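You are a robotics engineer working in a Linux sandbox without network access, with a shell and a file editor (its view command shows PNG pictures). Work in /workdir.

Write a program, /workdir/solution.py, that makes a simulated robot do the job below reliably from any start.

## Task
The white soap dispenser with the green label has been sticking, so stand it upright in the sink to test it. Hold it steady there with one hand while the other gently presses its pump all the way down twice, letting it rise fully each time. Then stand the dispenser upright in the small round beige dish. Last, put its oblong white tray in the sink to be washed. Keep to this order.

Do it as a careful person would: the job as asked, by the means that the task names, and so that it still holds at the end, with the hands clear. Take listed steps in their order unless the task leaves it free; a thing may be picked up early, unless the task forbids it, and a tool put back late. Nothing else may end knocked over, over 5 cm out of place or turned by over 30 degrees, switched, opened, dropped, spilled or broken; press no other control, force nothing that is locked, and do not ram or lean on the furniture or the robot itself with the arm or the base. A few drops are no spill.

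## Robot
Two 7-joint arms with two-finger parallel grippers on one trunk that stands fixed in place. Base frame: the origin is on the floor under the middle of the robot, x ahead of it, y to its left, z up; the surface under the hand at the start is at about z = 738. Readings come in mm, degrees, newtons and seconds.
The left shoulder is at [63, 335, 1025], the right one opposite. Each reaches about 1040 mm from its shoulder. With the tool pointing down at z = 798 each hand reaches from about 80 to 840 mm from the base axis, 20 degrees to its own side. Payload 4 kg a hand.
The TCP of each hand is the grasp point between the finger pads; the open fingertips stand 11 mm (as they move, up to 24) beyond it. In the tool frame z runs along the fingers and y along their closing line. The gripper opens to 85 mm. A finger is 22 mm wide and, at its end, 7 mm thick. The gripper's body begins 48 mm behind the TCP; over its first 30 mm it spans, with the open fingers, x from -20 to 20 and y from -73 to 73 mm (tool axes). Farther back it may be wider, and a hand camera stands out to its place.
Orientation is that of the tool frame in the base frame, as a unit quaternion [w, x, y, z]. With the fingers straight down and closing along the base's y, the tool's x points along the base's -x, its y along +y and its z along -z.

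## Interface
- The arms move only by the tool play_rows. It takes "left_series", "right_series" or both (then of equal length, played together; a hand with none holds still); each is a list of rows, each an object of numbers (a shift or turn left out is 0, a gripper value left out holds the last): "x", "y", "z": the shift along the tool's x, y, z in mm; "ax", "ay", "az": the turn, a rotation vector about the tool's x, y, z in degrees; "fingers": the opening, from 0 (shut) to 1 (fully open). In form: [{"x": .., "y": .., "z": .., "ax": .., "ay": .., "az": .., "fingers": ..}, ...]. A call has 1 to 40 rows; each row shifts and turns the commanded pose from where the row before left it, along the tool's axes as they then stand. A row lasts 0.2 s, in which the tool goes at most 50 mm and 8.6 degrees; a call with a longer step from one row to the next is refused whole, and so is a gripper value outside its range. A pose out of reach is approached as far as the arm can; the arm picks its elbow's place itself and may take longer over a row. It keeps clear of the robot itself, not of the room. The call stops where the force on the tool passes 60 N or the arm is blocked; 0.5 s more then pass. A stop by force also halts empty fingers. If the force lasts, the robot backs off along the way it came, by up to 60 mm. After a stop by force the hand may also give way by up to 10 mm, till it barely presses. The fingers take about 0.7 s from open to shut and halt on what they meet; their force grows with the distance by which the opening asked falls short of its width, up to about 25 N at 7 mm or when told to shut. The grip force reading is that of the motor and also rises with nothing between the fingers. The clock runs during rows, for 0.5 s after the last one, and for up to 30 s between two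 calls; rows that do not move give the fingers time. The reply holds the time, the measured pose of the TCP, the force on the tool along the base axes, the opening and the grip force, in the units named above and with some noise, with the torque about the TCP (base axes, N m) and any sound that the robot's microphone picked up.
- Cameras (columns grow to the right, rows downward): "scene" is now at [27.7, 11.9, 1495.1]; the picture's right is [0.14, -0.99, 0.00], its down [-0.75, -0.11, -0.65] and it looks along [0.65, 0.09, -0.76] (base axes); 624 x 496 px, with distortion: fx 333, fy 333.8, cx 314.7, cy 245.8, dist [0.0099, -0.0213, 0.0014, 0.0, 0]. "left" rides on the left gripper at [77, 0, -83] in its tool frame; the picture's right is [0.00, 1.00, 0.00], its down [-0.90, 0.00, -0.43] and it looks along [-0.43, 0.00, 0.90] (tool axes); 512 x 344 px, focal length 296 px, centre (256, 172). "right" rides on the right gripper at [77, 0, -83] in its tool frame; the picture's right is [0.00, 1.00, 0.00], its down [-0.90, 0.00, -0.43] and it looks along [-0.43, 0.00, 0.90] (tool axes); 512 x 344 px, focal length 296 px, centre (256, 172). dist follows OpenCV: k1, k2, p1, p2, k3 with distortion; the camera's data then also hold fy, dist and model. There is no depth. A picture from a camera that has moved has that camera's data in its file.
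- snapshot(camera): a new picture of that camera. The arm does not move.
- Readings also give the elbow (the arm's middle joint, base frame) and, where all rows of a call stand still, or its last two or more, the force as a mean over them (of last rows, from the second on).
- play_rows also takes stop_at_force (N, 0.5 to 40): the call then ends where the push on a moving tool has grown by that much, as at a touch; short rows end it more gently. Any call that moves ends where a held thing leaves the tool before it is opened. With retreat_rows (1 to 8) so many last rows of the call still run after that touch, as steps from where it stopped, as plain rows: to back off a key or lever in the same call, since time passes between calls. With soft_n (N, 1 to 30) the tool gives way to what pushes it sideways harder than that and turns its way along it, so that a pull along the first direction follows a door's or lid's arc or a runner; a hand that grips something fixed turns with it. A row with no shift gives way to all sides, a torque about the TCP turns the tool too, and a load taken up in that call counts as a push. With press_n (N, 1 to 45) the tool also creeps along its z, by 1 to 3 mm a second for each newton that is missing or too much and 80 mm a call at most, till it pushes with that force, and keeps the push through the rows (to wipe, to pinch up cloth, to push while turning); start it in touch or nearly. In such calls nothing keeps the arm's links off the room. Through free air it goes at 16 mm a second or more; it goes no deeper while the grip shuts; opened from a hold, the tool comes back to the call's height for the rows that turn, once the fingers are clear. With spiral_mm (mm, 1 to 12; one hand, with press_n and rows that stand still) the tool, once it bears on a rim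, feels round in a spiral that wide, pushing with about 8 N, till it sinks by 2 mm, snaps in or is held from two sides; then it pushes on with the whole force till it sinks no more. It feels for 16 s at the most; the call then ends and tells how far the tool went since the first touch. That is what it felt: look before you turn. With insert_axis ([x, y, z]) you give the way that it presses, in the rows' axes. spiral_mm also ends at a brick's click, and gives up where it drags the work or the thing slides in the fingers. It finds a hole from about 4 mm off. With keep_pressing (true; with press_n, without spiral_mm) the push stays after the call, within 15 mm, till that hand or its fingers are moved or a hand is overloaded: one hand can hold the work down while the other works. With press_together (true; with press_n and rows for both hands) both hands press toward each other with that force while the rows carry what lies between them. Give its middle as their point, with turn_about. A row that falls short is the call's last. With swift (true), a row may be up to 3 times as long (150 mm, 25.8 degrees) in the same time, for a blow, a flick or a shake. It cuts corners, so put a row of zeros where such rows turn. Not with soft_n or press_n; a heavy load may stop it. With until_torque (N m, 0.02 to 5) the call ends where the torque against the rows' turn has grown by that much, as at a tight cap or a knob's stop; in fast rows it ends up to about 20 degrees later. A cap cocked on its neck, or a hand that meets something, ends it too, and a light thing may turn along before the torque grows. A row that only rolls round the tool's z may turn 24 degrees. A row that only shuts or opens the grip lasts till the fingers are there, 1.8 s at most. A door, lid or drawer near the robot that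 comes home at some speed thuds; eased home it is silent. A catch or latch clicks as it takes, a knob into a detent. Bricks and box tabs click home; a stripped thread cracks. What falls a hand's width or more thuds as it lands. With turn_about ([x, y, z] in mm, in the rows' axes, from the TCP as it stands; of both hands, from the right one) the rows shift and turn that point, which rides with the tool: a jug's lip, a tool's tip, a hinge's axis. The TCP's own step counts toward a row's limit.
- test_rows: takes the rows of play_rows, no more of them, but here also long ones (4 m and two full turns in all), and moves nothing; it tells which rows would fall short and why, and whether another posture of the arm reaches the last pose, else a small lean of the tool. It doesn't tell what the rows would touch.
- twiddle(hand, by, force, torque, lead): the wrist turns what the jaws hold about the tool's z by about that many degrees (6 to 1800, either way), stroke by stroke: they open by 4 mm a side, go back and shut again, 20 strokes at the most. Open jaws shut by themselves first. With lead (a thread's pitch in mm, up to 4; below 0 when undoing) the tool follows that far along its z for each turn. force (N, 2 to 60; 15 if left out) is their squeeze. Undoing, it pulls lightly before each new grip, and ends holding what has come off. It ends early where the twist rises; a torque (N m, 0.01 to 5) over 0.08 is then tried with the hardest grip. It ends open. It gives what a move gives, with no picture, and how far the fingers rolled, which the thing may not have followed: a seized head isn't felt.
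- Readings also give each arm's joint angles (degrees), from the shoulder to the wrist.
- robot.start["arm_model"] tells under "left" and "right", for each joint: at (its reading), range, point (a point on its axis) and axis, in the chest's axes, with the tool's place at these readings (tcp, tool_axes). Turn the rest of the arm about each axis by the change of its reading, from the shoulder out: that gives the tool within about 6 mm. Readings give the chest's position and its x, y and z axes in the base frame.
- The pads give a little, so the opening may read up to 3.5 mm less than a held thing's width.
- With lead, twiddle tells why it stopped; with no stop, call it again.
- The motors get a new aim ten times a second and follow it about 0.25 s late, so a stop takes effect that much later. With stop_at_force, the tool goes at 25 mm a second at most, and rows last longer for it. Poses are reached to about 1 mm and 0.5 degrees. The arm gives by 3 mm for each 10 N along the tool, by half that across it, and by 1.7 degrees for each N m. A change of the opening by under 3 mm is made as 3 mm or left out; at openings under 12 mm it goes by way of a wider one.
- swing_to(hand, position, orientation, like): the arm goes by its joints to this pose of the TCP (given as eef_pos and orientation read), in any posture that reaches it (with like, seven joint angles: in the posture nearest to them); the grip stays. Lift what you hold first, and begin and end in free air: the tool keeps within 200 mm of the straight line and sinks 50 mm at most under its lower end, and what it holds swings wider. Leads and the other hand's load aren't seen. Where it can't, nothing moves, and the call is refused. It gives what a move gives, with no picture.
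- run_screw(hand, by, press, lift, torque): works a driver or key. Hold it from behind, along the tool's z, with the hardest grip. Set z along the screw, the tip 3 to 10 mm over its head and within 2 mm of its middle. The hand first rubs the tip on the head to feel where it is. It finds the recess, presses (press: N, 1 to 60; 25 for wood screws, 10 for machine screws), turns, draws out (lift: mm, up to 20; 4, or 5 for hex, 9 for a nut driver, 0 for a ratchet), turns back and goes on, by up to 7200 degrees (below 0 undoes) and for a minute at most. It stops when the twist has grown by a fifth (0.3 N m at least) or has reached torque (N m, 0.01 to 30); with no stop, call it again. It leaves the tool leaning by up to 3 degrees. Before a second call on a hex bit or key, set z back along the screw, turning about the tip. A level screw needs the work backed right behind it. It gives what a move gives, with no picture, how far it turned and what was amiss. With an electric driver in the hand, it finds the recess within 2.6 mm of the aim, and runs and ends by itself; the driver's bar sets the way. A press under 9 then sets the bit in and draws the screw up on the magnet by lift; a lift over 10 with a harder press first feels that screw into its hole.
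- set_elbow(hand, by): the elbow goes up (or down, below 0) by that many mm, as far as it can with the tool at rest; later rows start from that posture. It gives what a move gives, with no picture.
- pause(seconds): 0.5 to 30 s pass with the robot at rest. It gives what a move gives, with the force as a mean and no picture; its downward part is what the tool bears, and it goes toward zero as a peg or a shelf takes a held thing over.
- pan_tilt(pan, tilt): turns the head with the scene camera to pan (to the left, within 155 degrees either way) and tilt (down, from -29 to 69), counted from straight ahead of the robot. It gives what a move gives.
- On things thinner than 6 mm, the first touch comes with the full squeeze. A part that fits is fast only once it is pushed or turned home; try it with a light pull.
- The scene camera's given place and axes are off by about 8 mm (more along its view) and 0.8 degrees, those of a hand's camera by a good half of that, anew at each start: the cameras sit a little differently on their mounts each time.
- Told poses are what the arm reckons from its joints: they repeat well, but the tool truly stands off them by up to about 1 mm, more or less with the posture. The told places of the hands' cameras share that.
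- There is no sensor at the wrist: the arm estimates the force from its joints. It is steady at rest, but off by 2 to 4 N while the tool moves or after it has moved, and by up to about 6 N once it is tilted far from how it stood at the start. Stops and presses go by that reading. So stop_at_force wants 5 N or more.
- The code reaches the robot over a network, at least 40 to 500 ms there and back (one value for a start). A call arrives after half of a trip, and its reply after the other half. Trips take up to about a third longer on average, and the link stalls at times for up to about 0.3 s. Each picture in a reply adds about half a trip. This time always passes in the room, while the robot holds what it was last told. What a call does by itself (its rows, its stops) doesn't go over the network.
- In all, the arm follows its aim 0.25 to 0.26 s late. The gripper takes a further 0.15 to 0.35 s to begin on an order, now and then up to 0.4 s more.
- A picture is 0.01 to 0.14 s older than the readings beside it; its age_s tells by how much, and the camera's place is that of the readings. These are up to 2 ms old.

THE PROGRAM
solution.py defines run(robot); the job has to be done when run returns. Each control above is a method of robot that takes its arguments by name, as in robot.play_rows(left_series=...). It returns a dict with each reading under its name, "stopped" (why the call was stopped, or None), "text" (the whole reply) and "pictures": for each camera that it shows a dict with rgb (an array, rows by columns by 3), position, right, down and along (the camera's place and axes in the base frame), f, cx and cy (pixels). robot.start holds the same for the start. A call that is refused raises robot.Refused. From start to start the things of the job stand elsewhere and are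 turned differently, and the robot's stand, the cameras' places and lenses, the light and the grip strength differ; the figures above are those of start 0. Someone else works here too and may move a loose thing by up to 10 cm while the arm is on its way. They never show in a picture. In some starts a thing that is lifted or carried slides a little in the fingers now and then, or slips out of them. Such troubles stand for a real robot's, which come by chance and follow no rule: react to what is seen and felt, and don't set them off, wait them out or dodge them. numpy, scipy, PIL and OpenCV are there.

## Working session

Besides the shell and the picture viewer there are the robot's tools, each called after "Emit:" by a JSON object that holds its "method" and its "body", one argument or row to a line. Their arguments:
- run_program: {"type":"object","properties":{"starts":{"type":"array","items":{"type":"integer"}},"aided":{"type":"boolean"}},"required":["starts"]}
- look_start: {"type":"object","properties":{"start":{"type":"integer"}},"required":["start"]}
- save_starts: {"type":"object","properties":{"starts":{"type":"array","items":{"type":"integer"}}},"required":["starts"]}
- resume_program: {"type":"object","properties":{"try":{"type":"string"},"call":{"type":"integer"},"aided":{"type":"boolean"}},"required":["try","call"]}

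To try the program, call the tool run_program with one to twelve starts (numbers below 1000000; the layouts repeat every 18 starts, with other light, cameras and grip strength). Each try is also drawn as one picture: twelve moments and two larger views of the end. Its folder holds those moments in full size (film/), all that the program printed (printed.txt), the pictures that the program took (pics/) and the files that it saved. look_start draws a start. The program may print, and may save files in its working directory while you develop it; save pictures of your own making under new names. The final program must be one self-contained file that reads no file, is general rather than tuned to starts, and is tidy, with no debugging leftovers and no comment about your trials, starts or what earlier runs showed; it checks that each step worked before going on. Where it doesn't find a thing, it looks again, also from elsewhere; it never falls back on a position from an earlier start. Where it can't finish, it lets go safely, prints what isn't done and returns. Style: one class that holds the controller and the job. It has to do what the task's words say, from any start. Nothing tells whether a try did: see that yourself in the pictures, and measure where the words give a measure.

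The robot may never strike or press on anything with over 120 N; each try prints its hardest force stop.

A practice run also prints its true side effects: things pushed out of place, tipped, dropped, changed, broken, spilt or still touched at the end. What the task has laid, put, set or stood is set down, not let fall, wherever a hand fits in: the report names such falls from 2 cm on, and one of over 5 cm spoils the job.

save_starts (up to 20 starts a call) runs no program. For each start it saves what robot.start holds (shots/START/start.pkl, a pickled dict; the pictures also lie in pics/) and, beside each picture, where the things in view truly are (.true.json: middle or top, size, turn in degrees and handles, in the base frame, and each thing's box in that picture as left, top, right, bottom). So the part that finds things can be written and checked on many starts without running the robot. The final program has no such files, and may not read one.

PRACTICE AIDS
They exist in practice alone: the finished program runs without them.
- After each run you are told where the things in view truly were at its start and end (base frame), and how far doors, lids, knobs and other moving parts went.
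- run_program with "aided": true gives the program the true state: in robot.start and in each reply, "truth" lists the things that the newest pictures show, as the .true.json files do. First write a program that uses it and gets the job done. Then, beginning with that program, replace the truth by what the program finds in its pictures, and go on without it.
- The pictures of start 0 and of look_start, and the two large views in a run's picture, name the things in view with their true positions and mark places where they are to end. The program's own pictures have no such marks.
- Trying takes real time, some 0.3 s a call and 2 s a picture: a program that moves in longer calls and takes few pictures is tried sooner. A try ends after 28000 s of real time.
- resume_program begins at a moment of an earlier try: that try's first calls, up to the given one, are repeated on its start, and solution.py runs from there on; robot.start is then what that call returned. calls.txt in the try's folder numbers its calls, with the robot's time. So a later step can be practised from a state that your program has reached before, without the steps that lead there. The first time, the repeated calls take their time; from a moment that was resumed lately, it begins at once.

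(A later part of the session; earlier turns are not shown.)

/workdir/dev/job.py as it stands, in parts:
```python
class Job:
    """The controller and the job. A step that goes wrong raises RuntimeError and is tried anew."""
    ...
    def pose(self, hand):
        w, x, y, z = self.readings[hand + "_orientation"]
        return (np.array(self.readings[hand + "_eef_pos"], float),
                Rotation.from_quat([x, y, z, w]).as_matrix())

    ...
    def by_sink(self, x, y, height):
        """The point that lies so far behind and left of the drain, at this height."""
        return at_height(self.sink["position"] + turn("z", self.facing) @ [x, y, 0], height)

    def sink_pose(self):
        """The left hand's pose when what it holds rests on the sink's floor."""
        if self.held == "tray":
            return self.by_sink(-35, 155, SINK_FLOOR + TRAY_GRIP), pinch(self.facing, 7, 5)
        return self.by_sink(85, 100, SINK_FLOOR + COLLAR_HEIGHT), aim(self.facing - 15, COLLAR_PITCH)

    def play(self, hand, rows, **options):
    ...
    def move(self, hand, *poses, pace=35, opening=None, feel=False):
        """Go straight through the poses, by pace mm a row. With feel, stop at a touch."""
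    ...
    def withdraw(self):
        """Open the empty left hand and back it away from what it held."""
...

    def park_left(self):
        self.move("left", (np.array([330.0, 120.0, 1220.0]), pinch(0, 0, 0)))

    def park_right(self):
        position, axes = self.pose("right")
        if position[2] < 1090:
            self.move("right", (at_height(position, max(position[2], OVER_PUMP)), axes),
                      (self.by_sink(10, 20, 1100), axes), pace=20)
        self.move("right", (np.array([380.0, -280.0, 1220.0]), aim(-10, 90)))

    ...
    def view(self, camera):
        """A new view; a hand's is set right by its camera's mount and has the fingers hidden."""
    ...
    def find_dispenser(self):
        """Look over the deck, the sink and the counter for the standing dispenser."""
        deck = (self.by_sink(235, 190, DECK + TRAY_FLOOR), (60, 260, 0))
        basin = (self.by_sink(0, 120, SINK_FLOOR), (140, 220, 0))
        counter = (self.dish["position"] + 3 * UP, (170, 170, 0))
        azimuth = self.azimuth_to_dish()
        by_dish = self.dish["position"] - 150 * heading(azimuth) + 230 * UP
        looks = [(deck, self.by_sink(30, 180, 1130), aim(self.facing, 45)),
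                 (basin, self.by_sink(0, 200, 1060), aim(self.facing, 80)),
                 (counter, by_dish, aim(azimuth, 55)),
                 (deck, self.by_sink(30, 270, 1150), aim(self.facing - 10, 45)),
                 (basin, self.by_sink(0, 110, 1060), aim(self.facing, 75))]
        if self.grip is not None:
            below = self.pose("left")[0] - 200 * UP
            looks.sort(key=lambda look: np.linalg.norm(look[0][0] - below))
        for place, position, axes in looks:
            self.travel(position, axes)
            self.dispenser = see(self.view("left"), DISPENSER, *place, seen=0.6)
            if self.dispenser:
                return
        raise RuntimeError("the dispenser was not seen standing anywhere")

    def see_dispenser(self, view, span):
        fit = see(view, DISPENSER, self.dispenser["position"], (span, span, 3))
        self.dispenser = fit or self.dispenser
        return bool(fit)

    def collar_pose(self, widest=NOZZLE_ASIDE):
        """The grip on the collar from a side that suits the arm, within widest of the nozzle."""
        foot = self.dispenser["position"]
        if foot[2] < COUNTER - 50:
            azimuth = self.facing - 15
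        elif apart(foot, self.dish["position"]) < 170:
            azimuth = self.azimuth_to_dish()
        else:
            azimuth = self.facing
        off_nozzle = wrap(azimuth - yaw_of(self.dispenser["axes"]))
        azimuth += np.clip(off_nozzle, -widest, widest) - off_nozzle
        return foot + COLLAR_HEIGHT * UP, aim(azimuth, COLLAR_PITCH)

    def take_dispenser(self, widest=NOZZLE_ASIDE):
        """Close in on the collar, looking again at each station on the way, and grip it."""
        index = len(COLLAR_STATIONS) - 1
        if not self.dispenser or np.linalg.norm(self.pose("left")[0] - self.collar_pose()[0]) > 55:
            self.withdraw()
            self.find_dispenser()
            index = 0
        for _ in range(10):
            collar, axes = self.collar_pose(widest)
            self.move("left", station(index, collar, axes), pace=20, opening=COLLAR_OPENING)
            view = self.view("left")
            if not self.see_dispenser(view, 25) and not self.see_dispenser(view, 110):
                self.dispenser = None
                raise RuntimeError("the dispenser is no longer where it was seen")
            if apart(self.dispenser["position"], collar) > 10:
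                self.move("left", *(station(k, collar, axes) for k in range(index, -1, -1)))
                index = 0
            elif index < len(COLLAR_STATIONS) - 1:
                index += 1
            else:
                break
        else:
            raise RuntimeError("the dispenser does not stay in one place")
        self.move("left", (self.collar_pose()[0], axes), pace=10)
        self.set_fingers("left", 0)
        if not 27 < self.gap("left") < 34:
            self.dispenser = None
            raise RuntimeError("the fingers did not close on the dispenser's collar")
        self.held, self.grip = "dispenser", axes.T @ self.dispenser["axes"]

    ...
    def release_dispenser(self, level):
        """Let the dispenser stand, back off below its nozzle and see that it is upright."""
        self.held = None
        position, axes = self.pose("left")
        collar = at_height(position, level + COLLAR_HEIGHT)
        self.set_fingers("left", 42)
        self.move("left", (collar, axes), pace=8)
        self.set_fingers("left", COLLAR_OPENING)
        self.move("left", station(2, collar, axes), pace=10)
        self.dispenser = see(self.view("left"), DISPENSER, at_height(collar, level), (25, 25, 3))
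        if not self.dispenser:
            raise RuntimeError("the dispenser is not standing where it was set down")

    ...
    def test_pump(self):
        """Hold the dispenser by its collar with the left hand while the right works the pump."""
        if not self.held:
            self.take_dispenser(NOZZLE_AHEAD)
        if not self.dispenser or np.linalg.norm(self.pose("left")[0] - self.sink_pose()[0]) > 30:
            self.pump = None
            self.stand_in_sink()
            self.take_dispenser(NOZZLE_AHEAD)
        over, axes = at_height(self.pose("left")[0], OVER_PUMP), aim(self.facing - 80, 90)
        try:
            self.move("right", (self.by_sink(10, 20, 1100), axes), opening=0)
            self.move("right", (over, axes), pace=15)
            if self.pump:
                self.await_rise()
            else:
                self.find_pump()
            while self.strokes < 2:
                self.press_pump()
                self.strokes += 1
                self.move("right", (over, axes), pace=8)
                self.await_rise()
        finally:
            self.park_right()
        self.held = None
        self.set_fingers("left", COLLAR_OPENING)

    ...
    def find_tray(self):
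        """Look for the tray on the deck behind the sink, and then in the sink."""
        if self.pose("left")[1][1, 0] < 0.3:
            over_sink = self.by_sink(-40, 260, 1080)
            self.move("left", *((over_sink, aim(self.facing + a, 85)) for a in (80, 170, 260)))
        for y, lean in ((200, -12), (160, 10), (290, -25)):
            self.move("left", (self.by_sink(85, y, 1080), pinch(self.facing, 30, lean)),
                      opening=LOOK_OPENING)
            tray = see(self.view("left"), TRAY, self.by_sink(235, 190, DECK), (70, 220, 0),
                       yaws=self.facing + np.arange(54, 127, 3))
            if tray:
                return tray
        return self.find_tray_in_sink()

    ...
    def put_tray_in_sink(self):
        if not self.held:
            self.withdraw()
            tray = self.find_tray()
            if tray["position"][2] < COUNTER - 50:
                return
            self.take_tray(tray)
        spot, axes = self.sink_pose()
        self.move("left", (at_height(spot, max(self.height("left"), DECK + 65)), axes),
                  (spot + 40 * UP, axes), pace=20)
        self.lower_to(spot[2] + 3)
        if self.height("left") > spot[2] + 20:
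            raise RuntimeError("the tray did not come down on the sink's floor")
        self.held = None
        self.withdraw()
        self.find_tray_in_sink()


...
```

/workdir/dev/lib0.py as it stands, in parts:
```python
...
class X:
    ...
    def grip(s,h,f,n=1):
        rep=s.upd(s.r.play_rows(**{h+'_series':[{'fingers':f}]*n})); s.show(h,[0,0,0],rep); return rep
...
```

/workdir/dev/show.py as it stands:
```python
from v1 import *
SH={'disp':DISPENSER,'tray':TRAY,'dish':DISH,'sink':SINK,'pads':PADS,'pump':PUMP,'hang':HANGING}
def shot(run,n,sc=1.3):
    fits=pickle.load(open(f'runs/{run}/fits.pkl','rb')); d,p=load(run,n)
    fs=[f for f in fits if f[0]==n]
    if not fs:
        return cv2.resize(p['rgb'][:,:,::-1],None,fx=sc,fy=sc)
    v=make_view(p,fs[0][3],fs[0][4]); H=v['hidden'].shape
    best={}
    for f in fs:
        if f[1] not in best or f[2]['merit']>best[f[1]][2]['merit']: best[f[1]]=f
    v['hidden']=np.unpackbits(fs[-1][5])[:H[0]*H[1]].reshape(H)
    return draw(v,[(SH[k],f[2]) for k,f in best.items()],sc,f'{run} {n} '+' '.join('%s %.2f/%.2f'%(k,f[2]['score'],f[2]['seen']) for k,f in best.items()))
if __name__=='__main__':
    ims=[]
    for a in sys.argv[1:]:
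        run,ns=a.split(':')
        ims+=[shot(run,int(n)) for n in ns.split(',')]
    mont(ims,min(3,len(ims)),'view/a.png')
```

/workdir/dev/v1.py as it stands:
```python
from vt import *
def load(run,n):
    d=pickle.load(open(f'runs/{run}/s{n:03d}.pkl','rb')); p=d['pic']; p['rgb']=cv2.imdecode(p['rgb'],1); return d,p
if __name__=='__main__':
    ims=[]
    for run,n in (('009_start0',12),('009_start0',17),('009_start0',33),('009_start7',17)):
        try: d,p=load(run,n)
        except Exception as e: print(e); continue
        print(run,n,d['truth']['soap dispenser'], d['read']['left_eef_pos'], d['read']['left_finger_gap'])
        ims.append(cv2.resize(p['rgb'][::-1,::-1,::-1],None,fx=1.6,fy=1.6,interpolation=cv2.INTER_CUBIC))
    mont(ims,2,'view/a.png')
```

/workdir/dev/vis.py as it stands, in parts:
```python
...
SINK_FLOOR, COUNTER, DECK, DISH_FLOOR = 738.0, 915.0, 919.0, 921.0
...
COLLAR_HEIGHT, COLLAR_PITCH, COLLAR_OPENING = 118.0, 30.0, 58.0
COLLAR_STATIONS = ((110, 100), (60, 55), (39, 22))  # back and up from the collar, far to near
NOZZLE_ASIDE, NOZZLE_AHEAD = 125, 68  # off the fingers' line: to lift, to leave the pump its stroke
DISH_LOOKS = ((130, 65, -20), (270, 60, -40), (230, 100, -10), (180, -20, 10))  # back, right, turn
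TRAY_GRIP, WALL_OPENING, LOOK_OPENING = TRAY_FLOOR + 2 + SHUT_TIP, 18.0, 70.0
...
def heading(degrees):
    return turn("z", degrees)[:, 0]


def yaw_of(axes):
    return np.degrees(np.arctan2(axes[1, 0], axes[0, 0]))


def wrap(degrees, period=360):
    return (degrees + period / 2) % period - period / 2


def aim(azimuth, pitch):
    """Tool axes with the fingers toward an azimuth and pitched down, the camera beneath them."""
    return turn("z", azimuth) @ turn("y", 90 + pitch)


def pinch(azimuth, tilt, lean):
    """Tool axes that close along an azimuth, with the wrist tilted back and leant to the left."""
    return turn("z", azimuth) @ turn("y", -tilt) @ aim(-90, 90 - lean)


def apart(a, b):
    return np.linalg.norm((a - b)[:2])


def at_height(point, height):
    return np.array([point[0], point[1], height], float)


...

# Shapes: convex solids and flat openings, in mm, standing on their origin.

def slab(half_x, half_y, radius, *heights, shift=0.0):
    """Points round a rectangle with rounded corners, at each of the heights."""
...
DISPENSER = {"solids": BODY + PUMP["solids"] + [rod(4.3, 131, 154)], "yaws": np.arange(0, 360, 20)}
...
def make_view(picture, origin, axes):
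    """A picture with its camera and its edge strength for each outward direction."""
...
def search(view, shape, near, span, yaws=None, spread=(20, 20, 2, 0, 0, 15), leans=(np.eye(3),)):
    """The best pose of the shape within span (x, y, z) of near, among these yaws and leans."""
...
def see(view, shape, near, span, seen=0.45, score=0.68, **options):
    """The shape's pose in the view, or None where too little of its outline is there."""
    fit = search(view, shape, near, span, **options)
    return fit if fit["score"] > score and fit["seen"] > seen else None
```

View /workdir/view/a.png

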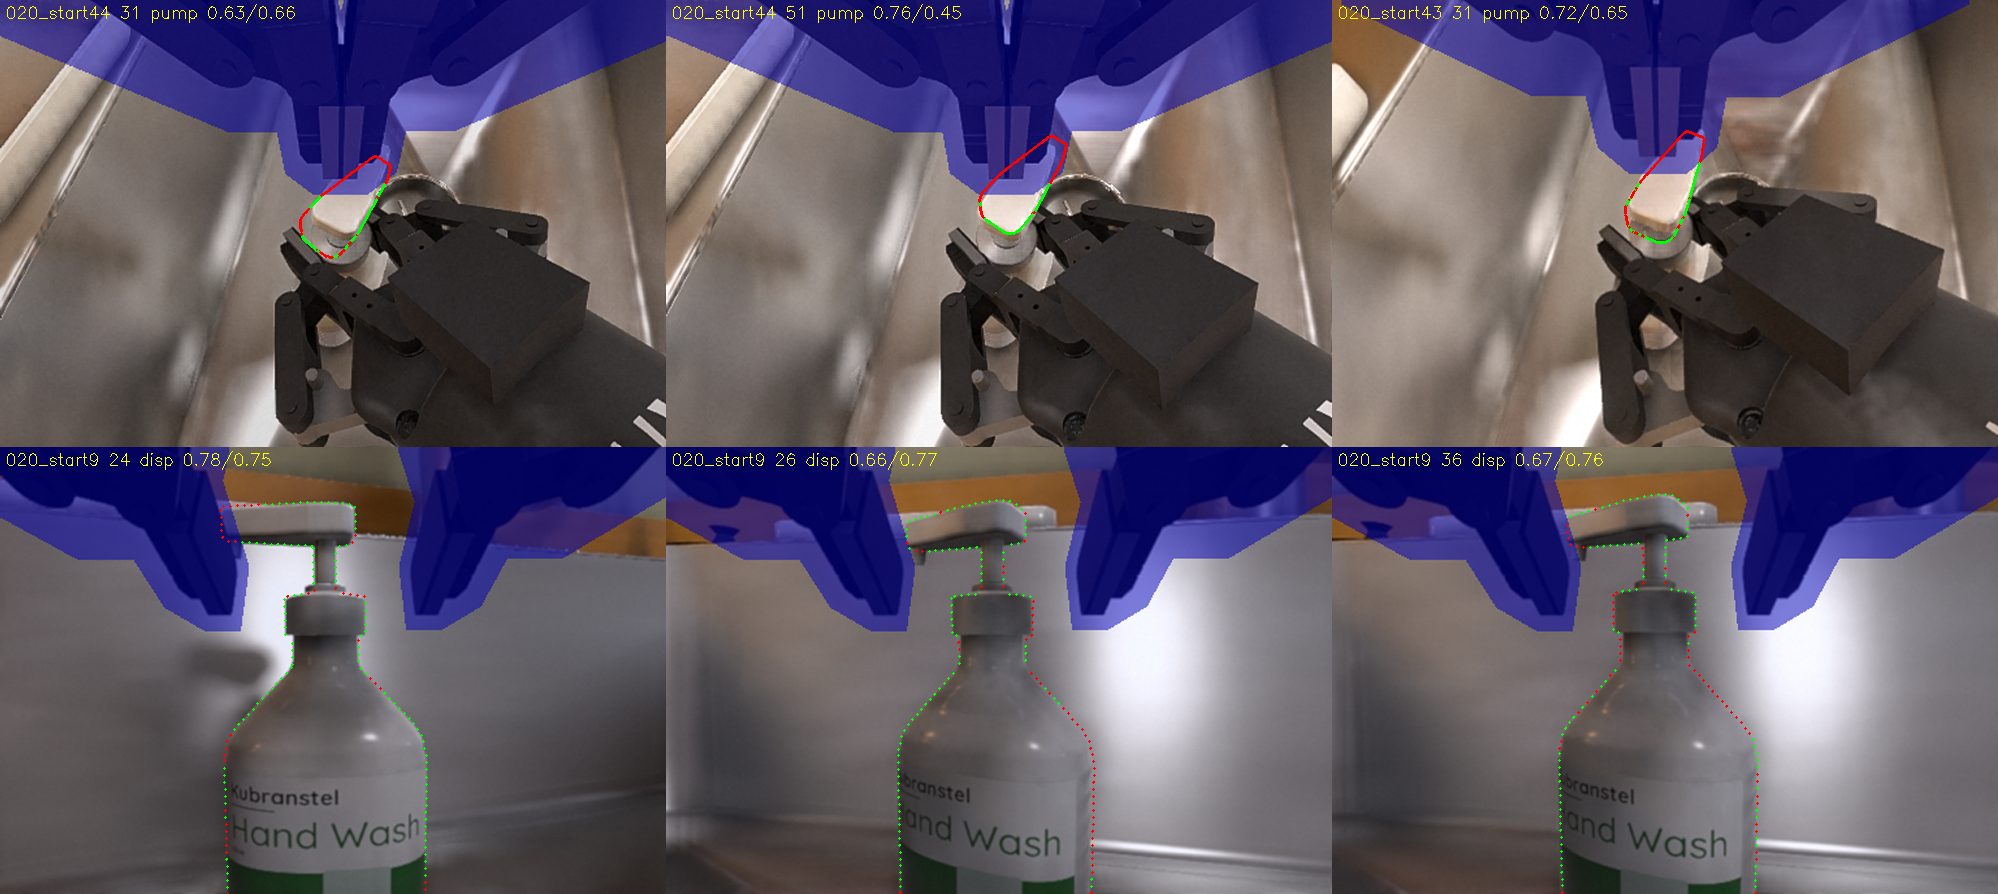

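```bash
cd /workdir; cp solution.py dev/solution_020.py; python3 - <<'E'
import pickle
s=pickle.load(open('/workdir/shots/0/start.pkl','rb'))
print([j['range'] for j in s['arm_model']['left']['joints']] if 'joints' in s['arm_model']['left'] else s['arm_model']['left'])
E
for r in 020_start37 020_start40 020_start42 017_start38 017_start36; do grep -B3 -m1 "SEE tray" runs/$r/log.txt | head -2 | cut -c1-130;  grep "play l" runs/$r/log.txt | sed -n '1p;5p' | cut -c1-130; done
cat dev/vis.py dev/job.py > solution.py; cat >> solution.py <<'E'


def run(robot):
    j = Job(robot)
    j.readings.update(robot.pause(seconds=0.5))
    def show(t):
        r = j.readings; print(t, r['time_s'], r['left_eef_pos'], np.round(r['left_joint angles']), r['left_elbow'], r['stopped'])
    def swing(p, axes, like):
        x, y, z, w = Rotation.from_matrix(axes).as_quat()
        try:
            j.readings.update(robot.swing_to(hand='left', position=list(map(float, p)), orientation=[float(w), float(x), float(y), float(z)], like=like))
            show('swung')
        except robot.Refused as e:
            print('refused', e)
    show('start')
    j.move('left', (np.array([480, 120, 1200.]), aim(0, 60)))
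    show('over')
    swing([480, 120, 1200.], pinch(0, 10, 0), [50, 30, 50, 55, -30, 100, -100])
    swing([480, 120, 1200.], aim(0, 60), [35, 5, 0, 80, 30, 70, 130])
    swing([480, 120, 1200.], pinch(0, 10, 0), [50, 30, 50, 55, -30, 100, -100])
E
```

```text
{'at': [32.28, -0.6, 5.63, 69.74, 0.09, 110.88, 153.4], 'range': [[-175.0, 175.0], [-126.0, 126.0], [-175.0, 175.0], [2.0, 145.0], [-175.0, 175.0], [-117.0, 117.0], [-175.0, 175.0]], 'point': [[60.0, 330.0, -128.4], [62.9, 334.5, 0.0], [64.4, 341.1, 210.4], [59.7, 336.6, 420.7], [230.9, 243.6, 494.9], [319.3, 199.0, 532.7], [319.2, 199.0, 365.2]], 'axis': [[0.0, 0.0, -1.0], [0.5341, 0.8454, 0.0], [-0.0089, 0.0056, 0.9999], [0.4487, 0.8937, -0.001], [0.8353, -0.419, 0.356], [0.4482, 0.8939, 0.0004], [-0.0003, 0.0005, -1.0]], 'slides': [False, False, False, False, False, False, False], 'tcp': [319.2, 199.0, 223.2], 'tool_axes': [[-1.0, 0.0005, 0.0003], [0.0005, 1.0, 0.0005], [-0.0003, 0.0005, -1.0]]}
103 play l 33 165.0 [511.9, 102.5, 1080.1] F [-0.4, -0.3, -0.5] gap 58.4 q [54, 33, 59, 68, -33, 94, -81]  
104 play l 5 166.7 [635.2, 39.7, 1079.2] F [-0.2, 0.4, 0.0] gap 70.5 q [69, 46, 70, 63, -24, 69, -106]  
5 play l 12 8.1 [578.9, 20.7, 1129.5] F [0.0, -0.3, 0.6] gap 85.2 q [42, 17, -4, 87, 43, 49, 114]  
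13 play l 5 18.6 [802.7, 74.4, 1041.6] F [-0.8, -0.4, 1.7] gap 58.4 q [36, 39, 15, 82, 72, 16, 88]  
93 play l 32 165.2 [463.2, 93.7, 1080.0] F [0.2, 0.6, 2.9] gap 58.4 q [52, 22, 38, 76, -19, 86, -94]  
94 play l 5 167.9 [587.7, 30.4, 1080.1] F [-0.9, 0.9, 1.1] gap 70.4 q [70, 35, 50, 70, -2, 65, -122]  
5 play l 10 8.9 [533.1, 12.4, 1129.6] F [-0.4, 1.8, 0.2] gap 85.1 q [39, 15, -16, 91, 50, 55, 104]  
13 play l 5 20.8 [744.0, -66.2, 1043.7] F [-2.1, 4.3, 0.4] gap 58.4 q [40, 43, -5, 72, 76, 40, 86]  
91 play l 37 171.2 [506.8, 101.9, 1080.2] F [0.1, 1.3, 2.1] gap 58.3 q [62, 43, 86, 70, -49, 104, -71]  
92 play l 5 173.1 [629.9, 40.9, 1080.7] F [1.0, 1.5, 0.1] gap 70.4 q [72, 58, 98, 64, -50, 80, -94]  
5 play l 12 10.0 [574.9, 20.7, 1130.2] F [-3.6, -0.8, -3.0] gap 85.1 q [57, 17, 14, 88, 36, 47, 117]  
13 play l 5 21.9 [800.0, 75.0, 1042.0] F [-1.7, 0.9, -1.6] gap 58.3 q [44, 40, 27, 81, 54, 12, 100]  
87 play l 35 155.6 [486.1, 94.0, 1077.3] F [0.1, 0.6, -0.2] gap 58.3 q [58, 30, 56, 73, -29, 90, -86]  
88 play l 5 157.6 [611.0, 32.4, 1080.6] F [-1.0, 0.0, 0.9] gap 70.5 q [73, 44, 70, 66, -21, 68, -109]  
5 play l 10 8.5 [556.3, 12.4, 1129.4] F [0.8, -0.8, -0.3] gap 85.3 q [46, 16, -4, 89, 45, 51, 109]  
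13 play l 5 19.4 [734.8, 28.9, 1042.0] F [0.1, -0.4, -0.5] gap 58.3 q [44, 35, 12, 88, 80, 24, 77]  
84 play l 33 127.8 [473.6, 99.4, 1080.4] F [-0.1, -1.4, 2.4] gap 57.6 q [57, 26, 51, 75, -25, 88, -88]  
85 play l 5 129.5 [596.4, 35.8, 1080.4] F [-3.3, -1.4, 0.4] gap 70.8 q [74, 40, 63, 70, -13, 66, -114]  
5 play l 11 6.6 [541.8, 17.8, 1129.9] F [-1.9, -0.7, -0.7] gap 85.2 q [45, 14, -6, 91, 45, 52, 109]  
13 play l 5 15.6 [749.4, 72.9, 1041.2] F [-3.3, 0.2, 1.5] gap 58.4 q [39, 34, 13, 91, 88, 19, 72]  
```

Emit:
{"method": "resume_program", "body": {
  "try": "020_start9",
  "call": 111,
  "aided": true
}}

```text
start 9: the program ran to its end; ended at 249 s after 5 calls; force stops 0; side effects: none; picture: runs/021_start9/film.png
truly, at the start (base frame, mm): soap dispenser middle [800.0, 75.0, 991.0], turned -90.0 degrees; kitchen sink top [562.0, -160.0, 738.0], turned 0.0 degrees; soap dispenser pump middle [800.0, 85.0, 1081.0], slid to -0.0 (shut 0.0, open 13.0); spoon dish middle [380.0, 500.0, 929.0], turned -147.0 degrees; soap tray middle [800.0, 30.0, 928.0], turned 0.0 degrees; faucet spout middle [733.0, -289.0, 1228.0], turned to 60.0 degrees (shut 0.0, open 60.0)
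truly, at the end (base frame, mm): soap dispenser middle [382.0, 503.0, 990.0], turned -5.0 degrees; kitchen sink top [562.0, -160.0, 738.0], turned 0.0 degrees; soap dispenser pump middle [372.0, 504.0, 1079.0], slid to -0.0 (shut 0.0, open 13.0); spoon dish middle [380.0, 500.0, 929.0], turned -147.0 degrees; soap tray middle [800.0, 30.0, 928.0], turned 0.0 degrees; faucet spout middle [733.0, -289.0, 1228.0], turned to 60.0 degrees (shut 0.0, open 60.0); dish brush middle [745.0, 376.0, 1039.0], turned -135.0 degrees; bottle brush middle [801.0, 364.0, 1037.0], turned 41.0 degrees; sink stopper middle [800.0, 205.0, 933.0], turned 0.0 degrees; pothos cutting middle [875.0, 141.0, 1340.0], turned 0.0 degrees
truly, parts that move: soap dispenser pump slides from 0 (shut) to 13 (open) mm: -0 at the start, -0 to 13 on the way, -0 at the end; faucet spout turns from 0 (shut) to 60 (open) degrees: 60 at the start, 60 to 60 on the way, 60 at the end; faucet lever turns from 0 (shut) to 45 (open) degrees: 0 at the start, 0 to 0 on the way, 0 at the end; sink window left crank turns from 0 (shut) to 720 (open) degrees: 0 at the start, 0 to 0 on the way, 0 at the end; left tip-out tray turns from 0 (shut) to 40 (open) degrees: -0 at the start, -0 to -0 on the way, -0 at the end; right tip-out tray turns from 0 (shut) to 40 (open) degrees: -0 at the start, -0 to -0 on the way, -0 at the end
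start 205.2 [368.0, 394.7, 1139.7] [ 75.  61. 134. 103. 154. -83. -27.] [173.0, -21.1, 1227.9] None
over 208.6 [479.6, 119.6, 1202.3] [ 99.  36. 117.  83. 140. -82.   9.] [34.9, 75.9, 1359.9] None
swung 222.4 [479.9, 119.5, 1199.9] [  63.   20.   55.   61.  -14.   96. -104.] [134.0, 201.1, 1418.9] None
swung 235.6 [479.9, 119.5, 1200.2] [ 36.   3.  -2.  82.  20.  71. 139.] [82.9, 319.0, 1444.9] None
swung 248.9 [480.3, 120.6, 1199.8] [  62.   20.   54.   62.  -14.   96. -104.] [134.9, 205.0, 1420.0] None
```

```bash
cd /workdir; cat > dev/v9.py <<'E'
from v1 import *
import os
rng=np.random.default_rng(0); T=[];F=[];A=[]
runs=[r for r in sorted(os.listdir('runs')) if r[:3] in ('017','020')]
for run in runs:
    fits=pickle.load(open(f'runs/{run}/fits.pkl','rb')); seen=set()
    for n,k,f,o,ax,hid in fits:
        if n in seen or k not in('disp','tray'): continue
        seen.add(n); d,p=load(run,n); v=make_view(p,o,ax); H=v['hidden'].shape; v['hidden']=np.unpackbits(hid)[:H[0]*H[1]].reshape(H)
        if k=='disp':
            T.append(f['score'])
            if rng.random()<0.35:
                a=rng.uniform(0,360); r=rng.uniform(45,110); g=search(v,DISPENSER,f['position']+r*heading(a),(25,25,3))
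                e=apart(g['position'],f['position'])
                if e>8 and g['seen']>.45: F.append((round(g['score'],2),round(g['seen'],2),round(e),run[4:],n))
        elif rng.random()<0.3:
            g=search(v,DISPENSER,f['position']+[0,0,4],(60,60,3))
            if g['seen']>.45: A.append(round(g['score'],2))
print('true',np.round(np.sort(T)[:12],2).tolist(),len(T)); print('displaced',sorted(F)[::-1][:10],len(F)); print('absent',sorted(A)[::-1][:8],len(A))
E
timeout 570 python3 dev/v9.py
```

```text
true [0.66, 0.67, 0.69, 0.71, 0.71, 0.74, 0.76, 0.77, 0.78, 0.78, 0.78, 0.78] 159
displaced [(np.float64(0.53), np.float64(0.57), 77, 'start43', 85), (np.float64(0.48), np.float64(0.72), 18, 'start39', 83), (np.float64(0.45), np.float64(0.75), 16, 'start47', 12), (np.float64(0.45), np.float64(0.73), 16, 'start42', 96), (np.float64(0.45), np.float64(0.61), 16, 'start43', 10), (np.float64(0.43), np.float64(1.0), 47, 'start45', 12), (np.float64(0.43), np.float64(0.72), 13, 'start44', 90), (np.float64(0.43), np.float64(0.59), 31, 'start42', 8), (np.float64(0.4), np.float64(1.0), 45, 'start9', 36), (np.float64(0.4), np.float64(0.98), 124, 'start42', 98)] 46
absent [np.float64(0.59), np.float64(0.58), np.float64(0.5), np.float64(0.4), np.float64(0.38), np.float64(0.38), np.float64(0.37), np.float64(0.36)] 10
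```

```bash
cd /workdir; python3 - <<'E'
s=open('dev/job.py').read()
def rep(a,b):
    global s
    assert s.count(a)==1,a
    s=s.replace(a,b)
rep('''        return self.by_sink(85, 100, SINK_FLOOR + COLLAR_HEIGHT), aim(self.facing - 15, COLLAR_PITCH)
''','''        azimuth = self.azimuth_in_sink(-np.sign(self.grip[1, 0]))
        return self.by_sink(85, 100, SINK_FLOOR + COLLAR_HEIGHT), aim(azimuth, COLLAR_PITCH)

    def azimuth_in_sink(self, side):
        """The way of the left fingers in the sink, turned a little to the left (1) or right (-1)."""
        return self.facing - 15 + 10 * side
''')
rep('''    def park_left(self):
        self.move("left", (np.array([330.0, 120.0, 1220.0]), pinch(0, 0, 0)))
''','''    def park_left(self, posture=FROM_FRONT):
        """Take the empty left hand up and back, and swing the arm into this posture."""
        self.withdraw()
        position, axes = self.pose("left")
        alike = max((FROM_FRONT, FROM_ABOVE), key=lambda other: np.trace(axes.T @ other["axes"]))
        self.move("left", (at_height(position, max(position[2], 1030)), axes),
                  (LEFT_REST, alike["axes"]))
        orientation = np.roll(Rotation.from_matrix(posture["axes"]).as_quat(), 1)
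        self.readings.update(self.robot.swing_to(hand="left", position=LEFT_REST.tolist(),
                                                 orientation=orientation.tolist(),
                                                 like=posture["joints"]))
''')
rep('''(np.array([380.0, -280.0, 1220.0]), aim(-10, 90))''','''(RIGHT_REST, aim(-10, 90))''')
rep('''        for place, position, axes in looks:
''','''        self.park_left()
        for place, position, axes in looks:
''')
rep('''        fit = see(view, DISPENSER, self.dispenser["position"], (span, span, 3))
''','''        fit = see(view, DISPENSER, self.dispenser["position"], (span, span, 3), score=0.6)
''')
rep('''    def collar_pose(self, widest=NOZZLE_ASIDE):
        """The grip on the collar from a side that suits the arm, within widest of the nozzle."""
        foot = self.dispenser["position"]
        if foot[2] < COUNTER - 50:
            azimuth = self.facing - 15
''','''    def collar_pose(self, pumping=False):
        """The grip on the collar, from a side that suits the arm.

        For lifting, the nozzle lies across a finger, which catches it in a slip. For pumping, it
        points past the fingertips, or the finger would cut the stroke short.
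        """
        foot, nozzle = self.dispenser["position"], yaw_of(self.dispenser["axes"])
        if foot[2] < COUNTER - 50:
            side = np.sign(wrap(nozzle - self.azimuth_in_sink(0)))
            azimuth = self.azimuth_in_sink(side if pumping else -side)
''')
rep('''        off_nozzle = wrap(azimuth - yaw_of(self.dispenser["axes"]))
        azimuth += np.clip(off_nozzle, -widest, widest) - off_nozzle
''','''        widest = 72 if pumping else 125
        azimuth = nozzle + np.clip(wrap(azimuth - nozzle), -widest, widest)
''')
rep("def take_dispenser(self, widest=NOZZLE_ASIDE):","def take_dispenser(self, pumping=False):")
rep("self.collar_pose(widest)","self.collar_pose(pumping)")
s=s.replace("self.take_dispenser(NOZZLE_AHEAD)","self.take_dispenser(pumping=True)")
rep('''            self.withdraw()
            self.find_dispenser()
''','''            self.find_dispenser()
''')
rep("aim(self.facing - 80, 90)","aim(self.facing - 170, 90)")
rep('''        self.dispenser = see(self.view("left"), DISPENSER, at_height(collar, level), (25, 25, 3))
''','''        self.dispenser = see(self.view("left"), DISPENSER, at_height(collar, level), (25, 25, 3),
                             score=0.6)
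''')
rep('''        if self.pose("left")[1][1, 0] < 0.3:
            over_sink = self.by_sink(-40, 260, 1080)
            self.move("left", *((over_sink, aim(self.facing + a, 85)) for a in (80, 170, 260)))
''','''        self.park_left(FROM_ABOVE)
''')
rep('''            self.withdraw()
            tray = self.find_tray()
''','''            tray = self.find_tray()
''')
open('dev/job.py','w').write(s)
s=open('dev/vis.py').read()
rep('''NOZZLE_ASIDE, NOZZLE_AHEAD = 125, 68  # off the fingers' line: to lift, to leave the pump its stroke
''','')
rep('''

# Shapes: convex''','''

# Where the hands rest, and the left arm's postures there for a grip from the front or from above
LEFT_REST, RIGHT_REST = np.array([430.0, 130.0, 1210.0]), np.array([380.0, -280.0, 1220.0])
FROM_FRONT = {"axes": aim(0, 60), "joints": [36, 0, -4, 85, 20, 70, 137]}
FROM_ABOVE = {"axes": pinch(0, 10, 0), "joints": [55, 12, 40, 68, -10, 96, -110]}


# Shapes: convex''')
open('dev/vis.py','w').write(s)
E
cat dev/vis.py dev/job.py dev/dbg.py > solution.py; python3 -c "import solution"; sed -n '/def find_dispenser/,/def see_dispenser/p' dev/job.py
```

```text
    def find_dispenser(self):
        """Look over the deck, the sink and the counter for the standing dispenser."""
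        deck = (self.by_sink(235, 190, DECK + TRAY_FLOOR), (60, 260, 0))
        basin = (self.by_sink(0, 120, SINK_FLOOR), (140, 220, 0))
        counter = (self.dish["position"] + 3 * UP, (170, 170, 0))
        azimuth = self.azimuth_to_dish()
        by_dish = self.dish["position"] - 150 * heading(azimuth) + 230 * UP
        looks = [(deck, self.by_sink(30, 180, 1130), aim(self.facing, 45)),
                 (basin, self.by_sink(0, 200, 1060), aim(self.facing, 80)),
                 (counter, by_dish, aim(azimuth, 55)),
                 (deck, self.by_sink(30, 270, 1150), aim(self.facing - 10, 45)),
                 (basin, self.by_sink(0, 110, 1060), aim(self.facing, 75))]
        if self.grip is not None:
            below = self.pose("left")[0] - 200 * UP
            looks.sort(key=lambda look: np.linalg.norm(look[0][0] - below))
        self.park_left()
        for place, position, axes in looks:
            self.travel(position, axes)
            self.dispenser = see(self.view("left"), DISPENSER, *place, seen=0.6)
            if self.dispenser:
                return
        raise RuntimeError("the dispenser was not seen standing anywhere")

    def see_dispenser(self, view, span):
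```

```bash
cd /workdir; cat dev/vis.py dev/job.py dev/dbg.py | diff -q - solution.py && echo same; grep -n "park_left\|azimuth_in_sink\|pumping" dev/job.py; ls runs | tail -3
```

```text
same
22:                 ("take the left hand clear", self.park_left)]
77:        azimuth = self.azimuth_in_sink(-np.sign(self.grip[1, 0]))
80:    def azimuth_in_sink(self, side):
151:    def park_left(self, posture=FROM_FRONT):
228:        self.park_left()
241:    def collar_pose(self, pumping=False):
244:        For lifting, the nozzle lies across a finger, which catches it in a slip. For pumping, it
249:            side = np.sign(wrap(nozzle - self.azimuth_in_sink(0)))
250:            azimuth = self.azimuth_in_sink(side if pumping else -side)
255:        widest = 72 if pumping else 125
259:    def take_dispenser(self, pumping=False):
266:            collar, axes = self.collar_pose(pumping)
352:            self.take_dispenser(pumping=True)
356:            self.take_dispenser(pumping=True)
471:        self.park_left(FROM_ABOVE)
020_start44
020_start9
021_start9
```

Emit:
{"method": "run_program", "body": {
  "starts": [9,44,42,43],
  "aided": true
}}

```text
start 9: the program ran to its end; ended at 242 s after 114 calls; force stops 0; side effects: none; picture: runs/022_start9/film.png
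truly, at the start (base frame, mm): soap dispenser middle [800.0, 75.0, 991.0], turned -90.0 degrees; kitchen sink top [562.0, -160.0, 738.0], turned 0.0 degrees; soap dispenser pump middle [800.0, 85.0, 1081.0], slid to -0.0 (shut 0.0, open 13.0); spoon dish middle [380.0, 500.0, 929.0], turned -147.0 degrees; soap tray middle [800.0, 30.0, 928.0], turned 0.0 degrees; faucet spout middle [733.0, -289.0, 1228.0], turned to 60.0 degrees (shut 0.0, open 60.0)
truly, at the end (base frame, mm): soap dispenser middle [381.0, 501.0, 990.0], turned -7.0 degrees; kitchen sink top [562.0, -160.0, 738.0], turned 0.0 degrees; soap dispenser pump middle [371.0, 502.0, 1079.0], slid to -0.0 (shut 0.0, open 13.0); spoon dish middle [380.0, 500.0, 929.0], turned -147.0 degrees; soap tray middle [586.0, 3.0, 747.0], turned -1.0 degrees; faucet spout middle [733.0, -289.0, 1228.0], turned to 60.0 degrees (shut 0.0, open 60.0); dish brush middle [745.0, 376.0, 1039.0], turned -135.0 degrees
truly, parts that move: soap dispenser pump slides from 0 (shut) to 13 (open) mm: -0 at the start, -0 to 13 on the way, -0 at the end; faucet spout turns from 0 (shut) to 60 (open) degrees: 60 at the start, 60 to 60 on the way, 60 at the end; faucet lever turns from 0 (shut) to 45 (open) degrees: 0 at the start, 0 to 0 on the way, 0 at the end; sink window left crank turns from 0 (shut) to 720 (open) degrees: 0 at the start, 0 to 0 on the way, 0 at the end; left tip-out tray turns from 0 (shut) to 40 (open) degrees: -0 at the start, -0 to -0 on the way, -0 at the end; right tip-out tray turns from 0 (shut) to 40 (open) degrees: -0 at the start, -0 to -0 on the way, -0 at the end
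114 The job is done.

start 44: the program ran to its end; ended at 206 s after 120 calls; force stops 0; side effects: none; picture: runs/022_start44/film.png
truly, at the start (base frame, mm): soap dispenser middle [790.0, -89.0, 991.0], turned 85.0 degrees; kitchen sink top [562.0, -160.0, 738.0], turned 0.0 degrees; soap dispenser pump middle [789.0, -99.0, 1081.0], slid to -0.0 (shut 0.0, open 13.0); spoon dish middle [371.0, 371.0, 929.0], turned -78.0 degrees; soap tray middle [794.0, -44.0, 928.0], turned 175.0 degrees; faucet spout middle [733.0, -289.0, 1228.0], turned to 60.0 degrees (shut 0.0, open 60.0)
truly, at the end (base frame, mm): soap dispenser middle [371.0, 370.0, 990.0], turned 164.0 degrees; kitchen sink top [562.0, -160.0, 738.0], turned 0.0 degrees; soap dispenser pump middle [381.0, 368.0, 1079.0], slid to -0.0 (shut 0.0, open 13.0); spoon dish middle [371.0, 371.0, 929.0], turned -78.0 degrees; soap tray middle [557.0, -15.0, 747.0], turned 179.0 degrees; faucet spout middle [733.0, -289.0, 1228.0], turned to 60.0 degrees (shut 0.0, open 60.0); dish brush middle [745.0, 376.0, 1039.0], turned -135.0 degrees
truly, parts that move: soap dispenser pump slides from 0 (shut) to 13 (open) mm: -0 at the start, -0 to 13 on the way, -0 at the end; faucet spout turns from 0 (shut) to 60 (open) degrees: 60 at the start, 60 to 60 on the way, 60 at the end; faucet lever turns from 0 (shut) to 45 (open) degrees: 0 at the start, 0 to 0 on the way, 0 at the end; sink window left crank turns from 0 (shut) to 720 (open) degrees: 0 at the start, 0 to 0 on the way, 0 at the end; left tip-out tray turns from 0 (shut) to 40 (open) degrees: -0 at the start, -0 to -0 on the way, -0 at the end; right tip-out tray turns from 0 (shut) to 40 (open) degrees: -0 at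 the start, -0 to -0 on the way, -0 at the end
120 The job is done.

start 42: the program ran to its end; ended at 313 s after 157 calls; force stops 0; side effects: sink soap tipped; picture: runs/022_start42/film.png
truly, at the start (base frame, mm): soap dispenser middle [800.0, 75.0, 991.0], turned -90.0 degrees; kitchen sink top [562.0, -160.0, 738.0], turned 0.0 degrees; soap dispenser pump middle [800.0, 85.0, 1081.0], slid to -0.0 (shut 0.0, open 13.0); spoon dish middle [502.0, 617.0, 929.0], turned -103.0 degrees; soap tray middle [800.0, 30.0, 928.0], turned 0.0 degrees; faucet spout middle [733.0, -289.0, 1228.0], turned to 60.0 degrees (shut 0.0, open 60.0)
truly, at the end (base frame, mm): soap dispenser middle [588.0, 409.0, 939.0], turned -68.0 degrees; kitchen sink top [562.0, -160.0, 738.0], turned 0.0 degrees; soap dispenser pump middle [668.0, 451.0, 938.0], slid to -0.0 (shut 0.0, open 13.0); spoon dish middle [502.0, 617.0, 929.0], turned -103.0 degrees; soap tray middle [800.0, 30.0, 928.0], turned 0.0 degrees; dish brush middle [745.0, 376.0, 1039.0], turned -135.0 degrees; round cheese board middle [700.0, 657.0, 1027.0], turned -58.0 degrees; stoneware mug middle [643.0, 519.0, 1441.0], turned -8.0 degrees; faucet spout middle [733.0, -289.0, 1228.0], turned to 60.0 degrees (shut 0.0, open 60.0); round bread board middle [748.0, 688.0, 1100.0], turned -58.0 degrees; board stand middle [720.0, 670.0, 997.0], turned -58.0 degrees; stoneware crock middle [775.0, 390.0, 986.0], turned 0.0 degrees; bottle brush middle [801.0, 364.0, 1037.0], turned 41.0 degrees; stoneware mug middle [773.0, 519.0, 1441.0], turned -8.0 degrees
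truly, parts that move: soap dispenser pump slides from 0 (shut) to 13 (open) mm: -0 at the start, -0 to 13 on the way, -0 at the end; faucet spout turns from 0 (shut) to 60 (open) degrees: 60 at the start, 60 to 60 on the way, 60 at the end; faucet lever turns from 0 (shut) to 45 (open) degrees: 0 at the start, 0 to 0 on the way, 0 at the end; sink window left crank turns from 0 (shut) to 720 (open) degrees: 0 at the start, 0 to 0 on the way, 0 at the end; left tip-out tray turns from 0 (shut) to 40 (open) degrees: -0 at the start, -0 to -0 on the way, -0 at the end; right tip-out tray turns from 0 (shut) to 40 (open) degrees: -0 at the start, -0 to -0 on the way, -0 at the end
85 Trying to stand the dispenser in the dish: the dispenser is not standing where it was set down.
102 Trying to stand the dispenser in the dish: the dispenser slipped out of the fingers.
116 Trying to stand the dispenser in the dish: the dispenser was not seen standing anywhere.
130 Trying to stand the dispenser in the dish: the dispenser was not seen standing anywhere.
142 Trying to stand the dispenser in the dish: the dispenser was not seen standing anywhere.
156 Trying to stand the dispenser in the dish: the dispenser was not seen standing anywhere.
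157 Not done: stand the dispenser in the dish; put the tray in the sink; take the left hand clear.

start 43: the program ran to its end; ended at 222 s after 110 calls; force stops 0; side effects: none; picture: runs/022_start43/film.png
truly, at the start (base frame, mm): soap dispenser middle [735.0, -32.0, 991.0], turned 90.0 degrees; kitchen sink top [512.0, -160.0, 738.0], turned 0.0 degrees; soap dispenser pump middle [735.0, -42.0, 1081.0], slid to -0.0 (shut 0.0, open 13.0); spoon dish middle [422.0, 324.0, 929.0], turned -77.0 degrees; soap tray middle [735.0, 13.0, 928.0], turned -180.0 degrees; faucet spout middle [683.0, -289.0, 1228.0], turned to 60.0 degrees (shut 0.0, open 60.0)
truly, at the end (base frame, mm): soap dispenser middle [422.0, 324.0, 990.0], turned 159.0 degrees; kitchen sink top [512.0, -160.0, 738.0], turned 0.0 degrees; soap dispenser pump middle [431.0, 320.0, 1079.0], slid to -0.0 (shut 0.0, open 13.0); spoon dish middle [422.0, 324.0, 929.0], turned -77.0 degrees; soap tray middle [502.0, -20.0, 747.0], turned 180.0 degrees; faucet spout middle [683.0, -289.0, 1228.0], turned to 60.0 degrees (shut 0.0, open 60.0); dish brush middle [695.0, 376.0, 1039.0], turned -135.0 degrees; faucet lever middle [740.0, -283.0, 998.0], turned to 0.0 degrees (shut 0.0, open 45.0); pothos cutting middle [825.0, 141.0, 1340.0], turned 0.0 degrees; sink stopper middle [750.0, 205.0, 933.0], turned 0.0 degrees
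truly, parts that move: soap dispenser pump slides from 0 (shut) to 13 (open) mm: -0 at the start, -0 to 13 on the way, -0 at the end; faucet spout turns from 0 (shut) to 60 (open) degrees: 60 at the start, 60 to 60 on the way, 60 at the end; faucet lever turns from 0 (shut) to 45 (open) degrees: 0 at the start, 0 to 0 on the way, 0 at the end; sink window left crank turns from 0 (shut) to 720 (open) degrees: 0 at the start, 0 to 0 on the way, 0 at the end; left tip-out tray turns from 0 (shut) to 40 (open) degrees: -0 at the start, -0 to -0 on the way, -0 at the end; right tip-out tray turns from 0 (shut) to 40 (open) degrees: -0 at the start, -0 to -0 on the way, -0 at the end
110 The job is done.
```

```bash
cd /workdir; python3 dev/summ.py 022 | cut -c1-210; sed -n '/^74 /,/^104 /p' runs/022_start42/log.txt | cut -c1-190; python3 dev/show.py 022_start42:$(grep -B1 "SEE hang" runs/022_start42/log.txt | grep snap | awk '{print $1}' | sed -n 3p),85,$(grep -B1 "SEE hang" runs/022_start42/log.txt | grep snap | awk '{print $1}' | tail -1)
```

```text
022_start42 sink [545.8, -158.5, 744.4] | pads 0.94 sink 0.74 dish 0.90 disp 0.40 held 0.82 pump 0.78 | maxerr disp 603 held 1
    q [12, -6, -26, 45, 9, 20, 20] [65, 53, 37, 136, 160, 92, 144] press [(13, 913.6, 27), (13, 913.6, 29)] ['penser is not standing where it was set down.', 'sh: the dispenser slipped out of the fingers.', 'th
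022_start43 sink [493.8, -170.1, 747.8] | pads 0.90 sink 0.76 dish 0.86 disp 0.75 held 0.88 pump 0.76 tray 0.85 | maxerr disp 1 held 1 dish 3 tray 2
    q [28, -2, -14, 37, -21, 29, -129] [65, 52, 38, 123, 154, 110, 136] press [(11, 913.5, 23), (11, 913.7, 25)] []
022_start44 sink [549.7, -168.6, 747.0] | pads 0.94 sink 0.72 dish 0.86 disp 0.81 held 0.84 pump 0.78 tray 0.95 | maxerr disp 2 held 1 dish 2 tray 2
    q [26, -3, -16, 19, -21, 34, -124] [60, 55, 38, 118, 165, 118, 136] press [(16, 913.7, 42), (16, 913.7, 39)] []
022_start9 sink [578.0, -146.7, 737.2] | pads 0.91 sink 0.77 dish 0.79 disp 0.77 held 0.83 pump 0.81 tray 0.93 | maxerr disp 2 held 2 dish 2 tray 4
    q [30, -3, -10, 17, -23, -44, -120] [86, 68, 62, 127, 75, 117, 136] press [(13, 913.4, 26), (13, 913.3, 26)] []
74 snap left
   SEE disp 74 [631.8, -58.2, 739.8] tilt 0 yaw 67 score 0.85 seen 0.75 ERR [0.8, -0.2, 1.8] yaw 2 tilt 0
75 play l 5 130.9 [631.8, -58.4, 857.1] F [-0.5, 1.6, -1.1] gap 58.3 q [26, 51, -20, 110, 150, 46, 29]  
76 play l 1 132.6 [631.6, -58.1, 857.9] F [-0.1, 0.9, -1.2] gap 30.4 q [26, 51, -20, 110, 150, 45, 29]  
77 play l 6 134.7 [631.4, -58.3, 907.8] F [-1.0, 1.9, -3.7] gap 30.1 q [27, 44, -20, 109, 145, 39, 32]  
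78 snap left
   SEE hang 78 [637.8, -58.6, 879.7] tilt 12 yaw 61 score 0.86 seen 0.45 ERR [-0.3, 0.7, 0.9] yaw 2 tilt 12 slid 27
79 play l 10 138.7 [632.5, -58.4, 888.6] F [-1.5, -0.3, -0.9] gap 30.1 q [26, 46, -20, 109, 147, 42, 31]  10 (left hand): the force on the tool changed by as muc 
80 play l 8 141.2 [622.9, -28.6, 888.5] F [-0.2, -1.1, -3.4] gap 30.1 q [23, 45, -22, 114, 152, 44, 28]  
81 play l 1 142.8 [623.0, -28.8, 887.9] F [-1.3, -0.5, -5.0] gap 41.9 q [23, 45, -22, 114, 152, 44, 28]  
82 play l 4 144.5 [624.6, -28.0, 862.0] F [-2.7, 2.8, 2.6] gap 42.5 q [23, 49, -22, 114, 154, 48, 26]  
83 play l 1 146.7 [624.5, -27.5, 861.8] F [-3.0, 1.9, -2.9] gap 58.3 q [23, 49, -22, 115, 154, 48, 27]  
84 play l 5 148.6 [586.1, -12.9, 876.6] F [-1.0, 0.9, -3.7] gap 58.3 q [22, 45, -23, 122, 153, 51, 25]  
85 snap left
   SEE disp 85 [632.6, -16.7, 737.2] tilt 0 yaw -103 score 0.43 seen 0.81 ERR [20.6, -12.7, 1.2] yaw -168 tilt 7
##### Trying to stand the dispenser in the dish: the dispenser is not standing where it was set down.
86 play l 1 150.8 [586.3, -13.1, 876.2] F [-1.2, 1.1, -3.5] gap 58.3 q [22, 45, -23, 122, 153, 51, 25]  
87 play l 7 153.1 [531.4, 12.9, 932.1] F [-1.3, -1.6, -3.9] gap 58.3 q [22, 33, -26, 131, 148, 49, 25]  
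88 play l 10 158.1 [431.5, 130.2, 1209.7] F [-0.4, 1.3, 1.4] gap 58.3 q [28, -2, -14, 86, 20, 74, 137]  
89 swin l 0 160.1 [430.4, 130.1, 1209.8] F [0.1, 1.8, 1.5] gap 58.3 q [28, -2, -14, 86, 20, 74, 136]  
90 play l 9 162.8 [545.4, 41.1, 1060.2] F [-0.4, -1.0, 1.1] gap 58.3 q [26, 30, -14, 66, 13, 77, 140]  
91 snap left
   SEE disp 91 [619.5, -1.7, 739.3] tilt 0 yaw 65 score 0.88 seen 1.00 ERR [-0.5, 0.3, 1.3] yaw -1 tilt 0
92 play l 8 168.6 [518.4, 45.2, 958.2] F [-1.9, 0.3, -2.1] gap 58.3 q [21, 26, -22, 136, 153, 44, 21]  
93 snap left
   SEE disp 93 [621.6, -2.8, 738.8] tilt 0 yaw 73 score 0.86 seen 0.68 ERR [1.6, -0.8, 0.8] yaw 7 tilt 0
94 play l 4 171.3 [568.1, 22.8, 910.9] F [-4.1, 1.7, -1.2] gap 58.3 q [21, 38, -21, 128, 157, 48, 21]  
95 snap left
   SEE disp 95 [621.3, -2.8, 739.2] tilt 0 yaw 63 score 0.89 seen 0.70 ERR [1.3, -0.8, 1.2] yaw -3 tilt 0
96 play l 2 173.4 [586.4, 13.7, 879.5] F [-0.9, 0.7, -1.5] gap 58.3 q [21, 44, -20, 125, 159, 52, 20]  
97 snap left
   SEE disp 97 [619.9, -2.2, 739.7] tilt 0 yaw 67 score 0.88 seen 0.74 ERR [-0.1, -0.2, 1.7] yaw 1 tilt 0
98 play l 5 176.4 [619.4, -2.0, 856.8] F [-2.5, 1.1, -2.4] gap 58.3 q [21, 49, -20, 118, 160, 50, 22]  
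99 play l 1 178.1 [619.3, -2.1, 857.9] F [-2.1, 0.8, -2.4] gap 30.4 q [21, 48, -19, 118, 160, 49, 22]  
100 play l 6 180.2 [619.1, -1.8, 907.7] F [-2.9, 0.0, -7.8] gap 30.4 q [21, 41, -20, 118, 156, 42, 24]  
101 snap left
   SEE hang 101 [619.2, -1.5, 905.0] tilt 1 yaw 72 score 0.82 seen 0.34 ERR [-0.9, 1.0, 1.1] yaw 4 tilt 0 slid 3
102 play l 33 188.4 [524.5, 405.4, 1100.1] F [0.2, -0.8, -0.3] gap 0.0 q [49, 2, 37, 114, 52, 46, 94]  29 (left hand): the held thing left the tool; the comma 
##### Trying to stand the dispenser in the dish: the dispenser slipped out of the fingers.
103 play l 1 190.3 [524.5, 405.3, 1100.1] F [0.2, -0.9, -0.5] gap 58.3 q [49, 2, 37, 114, 52, 46, 94]  
104 play l 6 192.4 [479.5, 365.2, 1155.5] F [-0.2, 2.2, -1.7] gap 58.3 q [55, -6, 28, 110, 52, 65, 92]  
```

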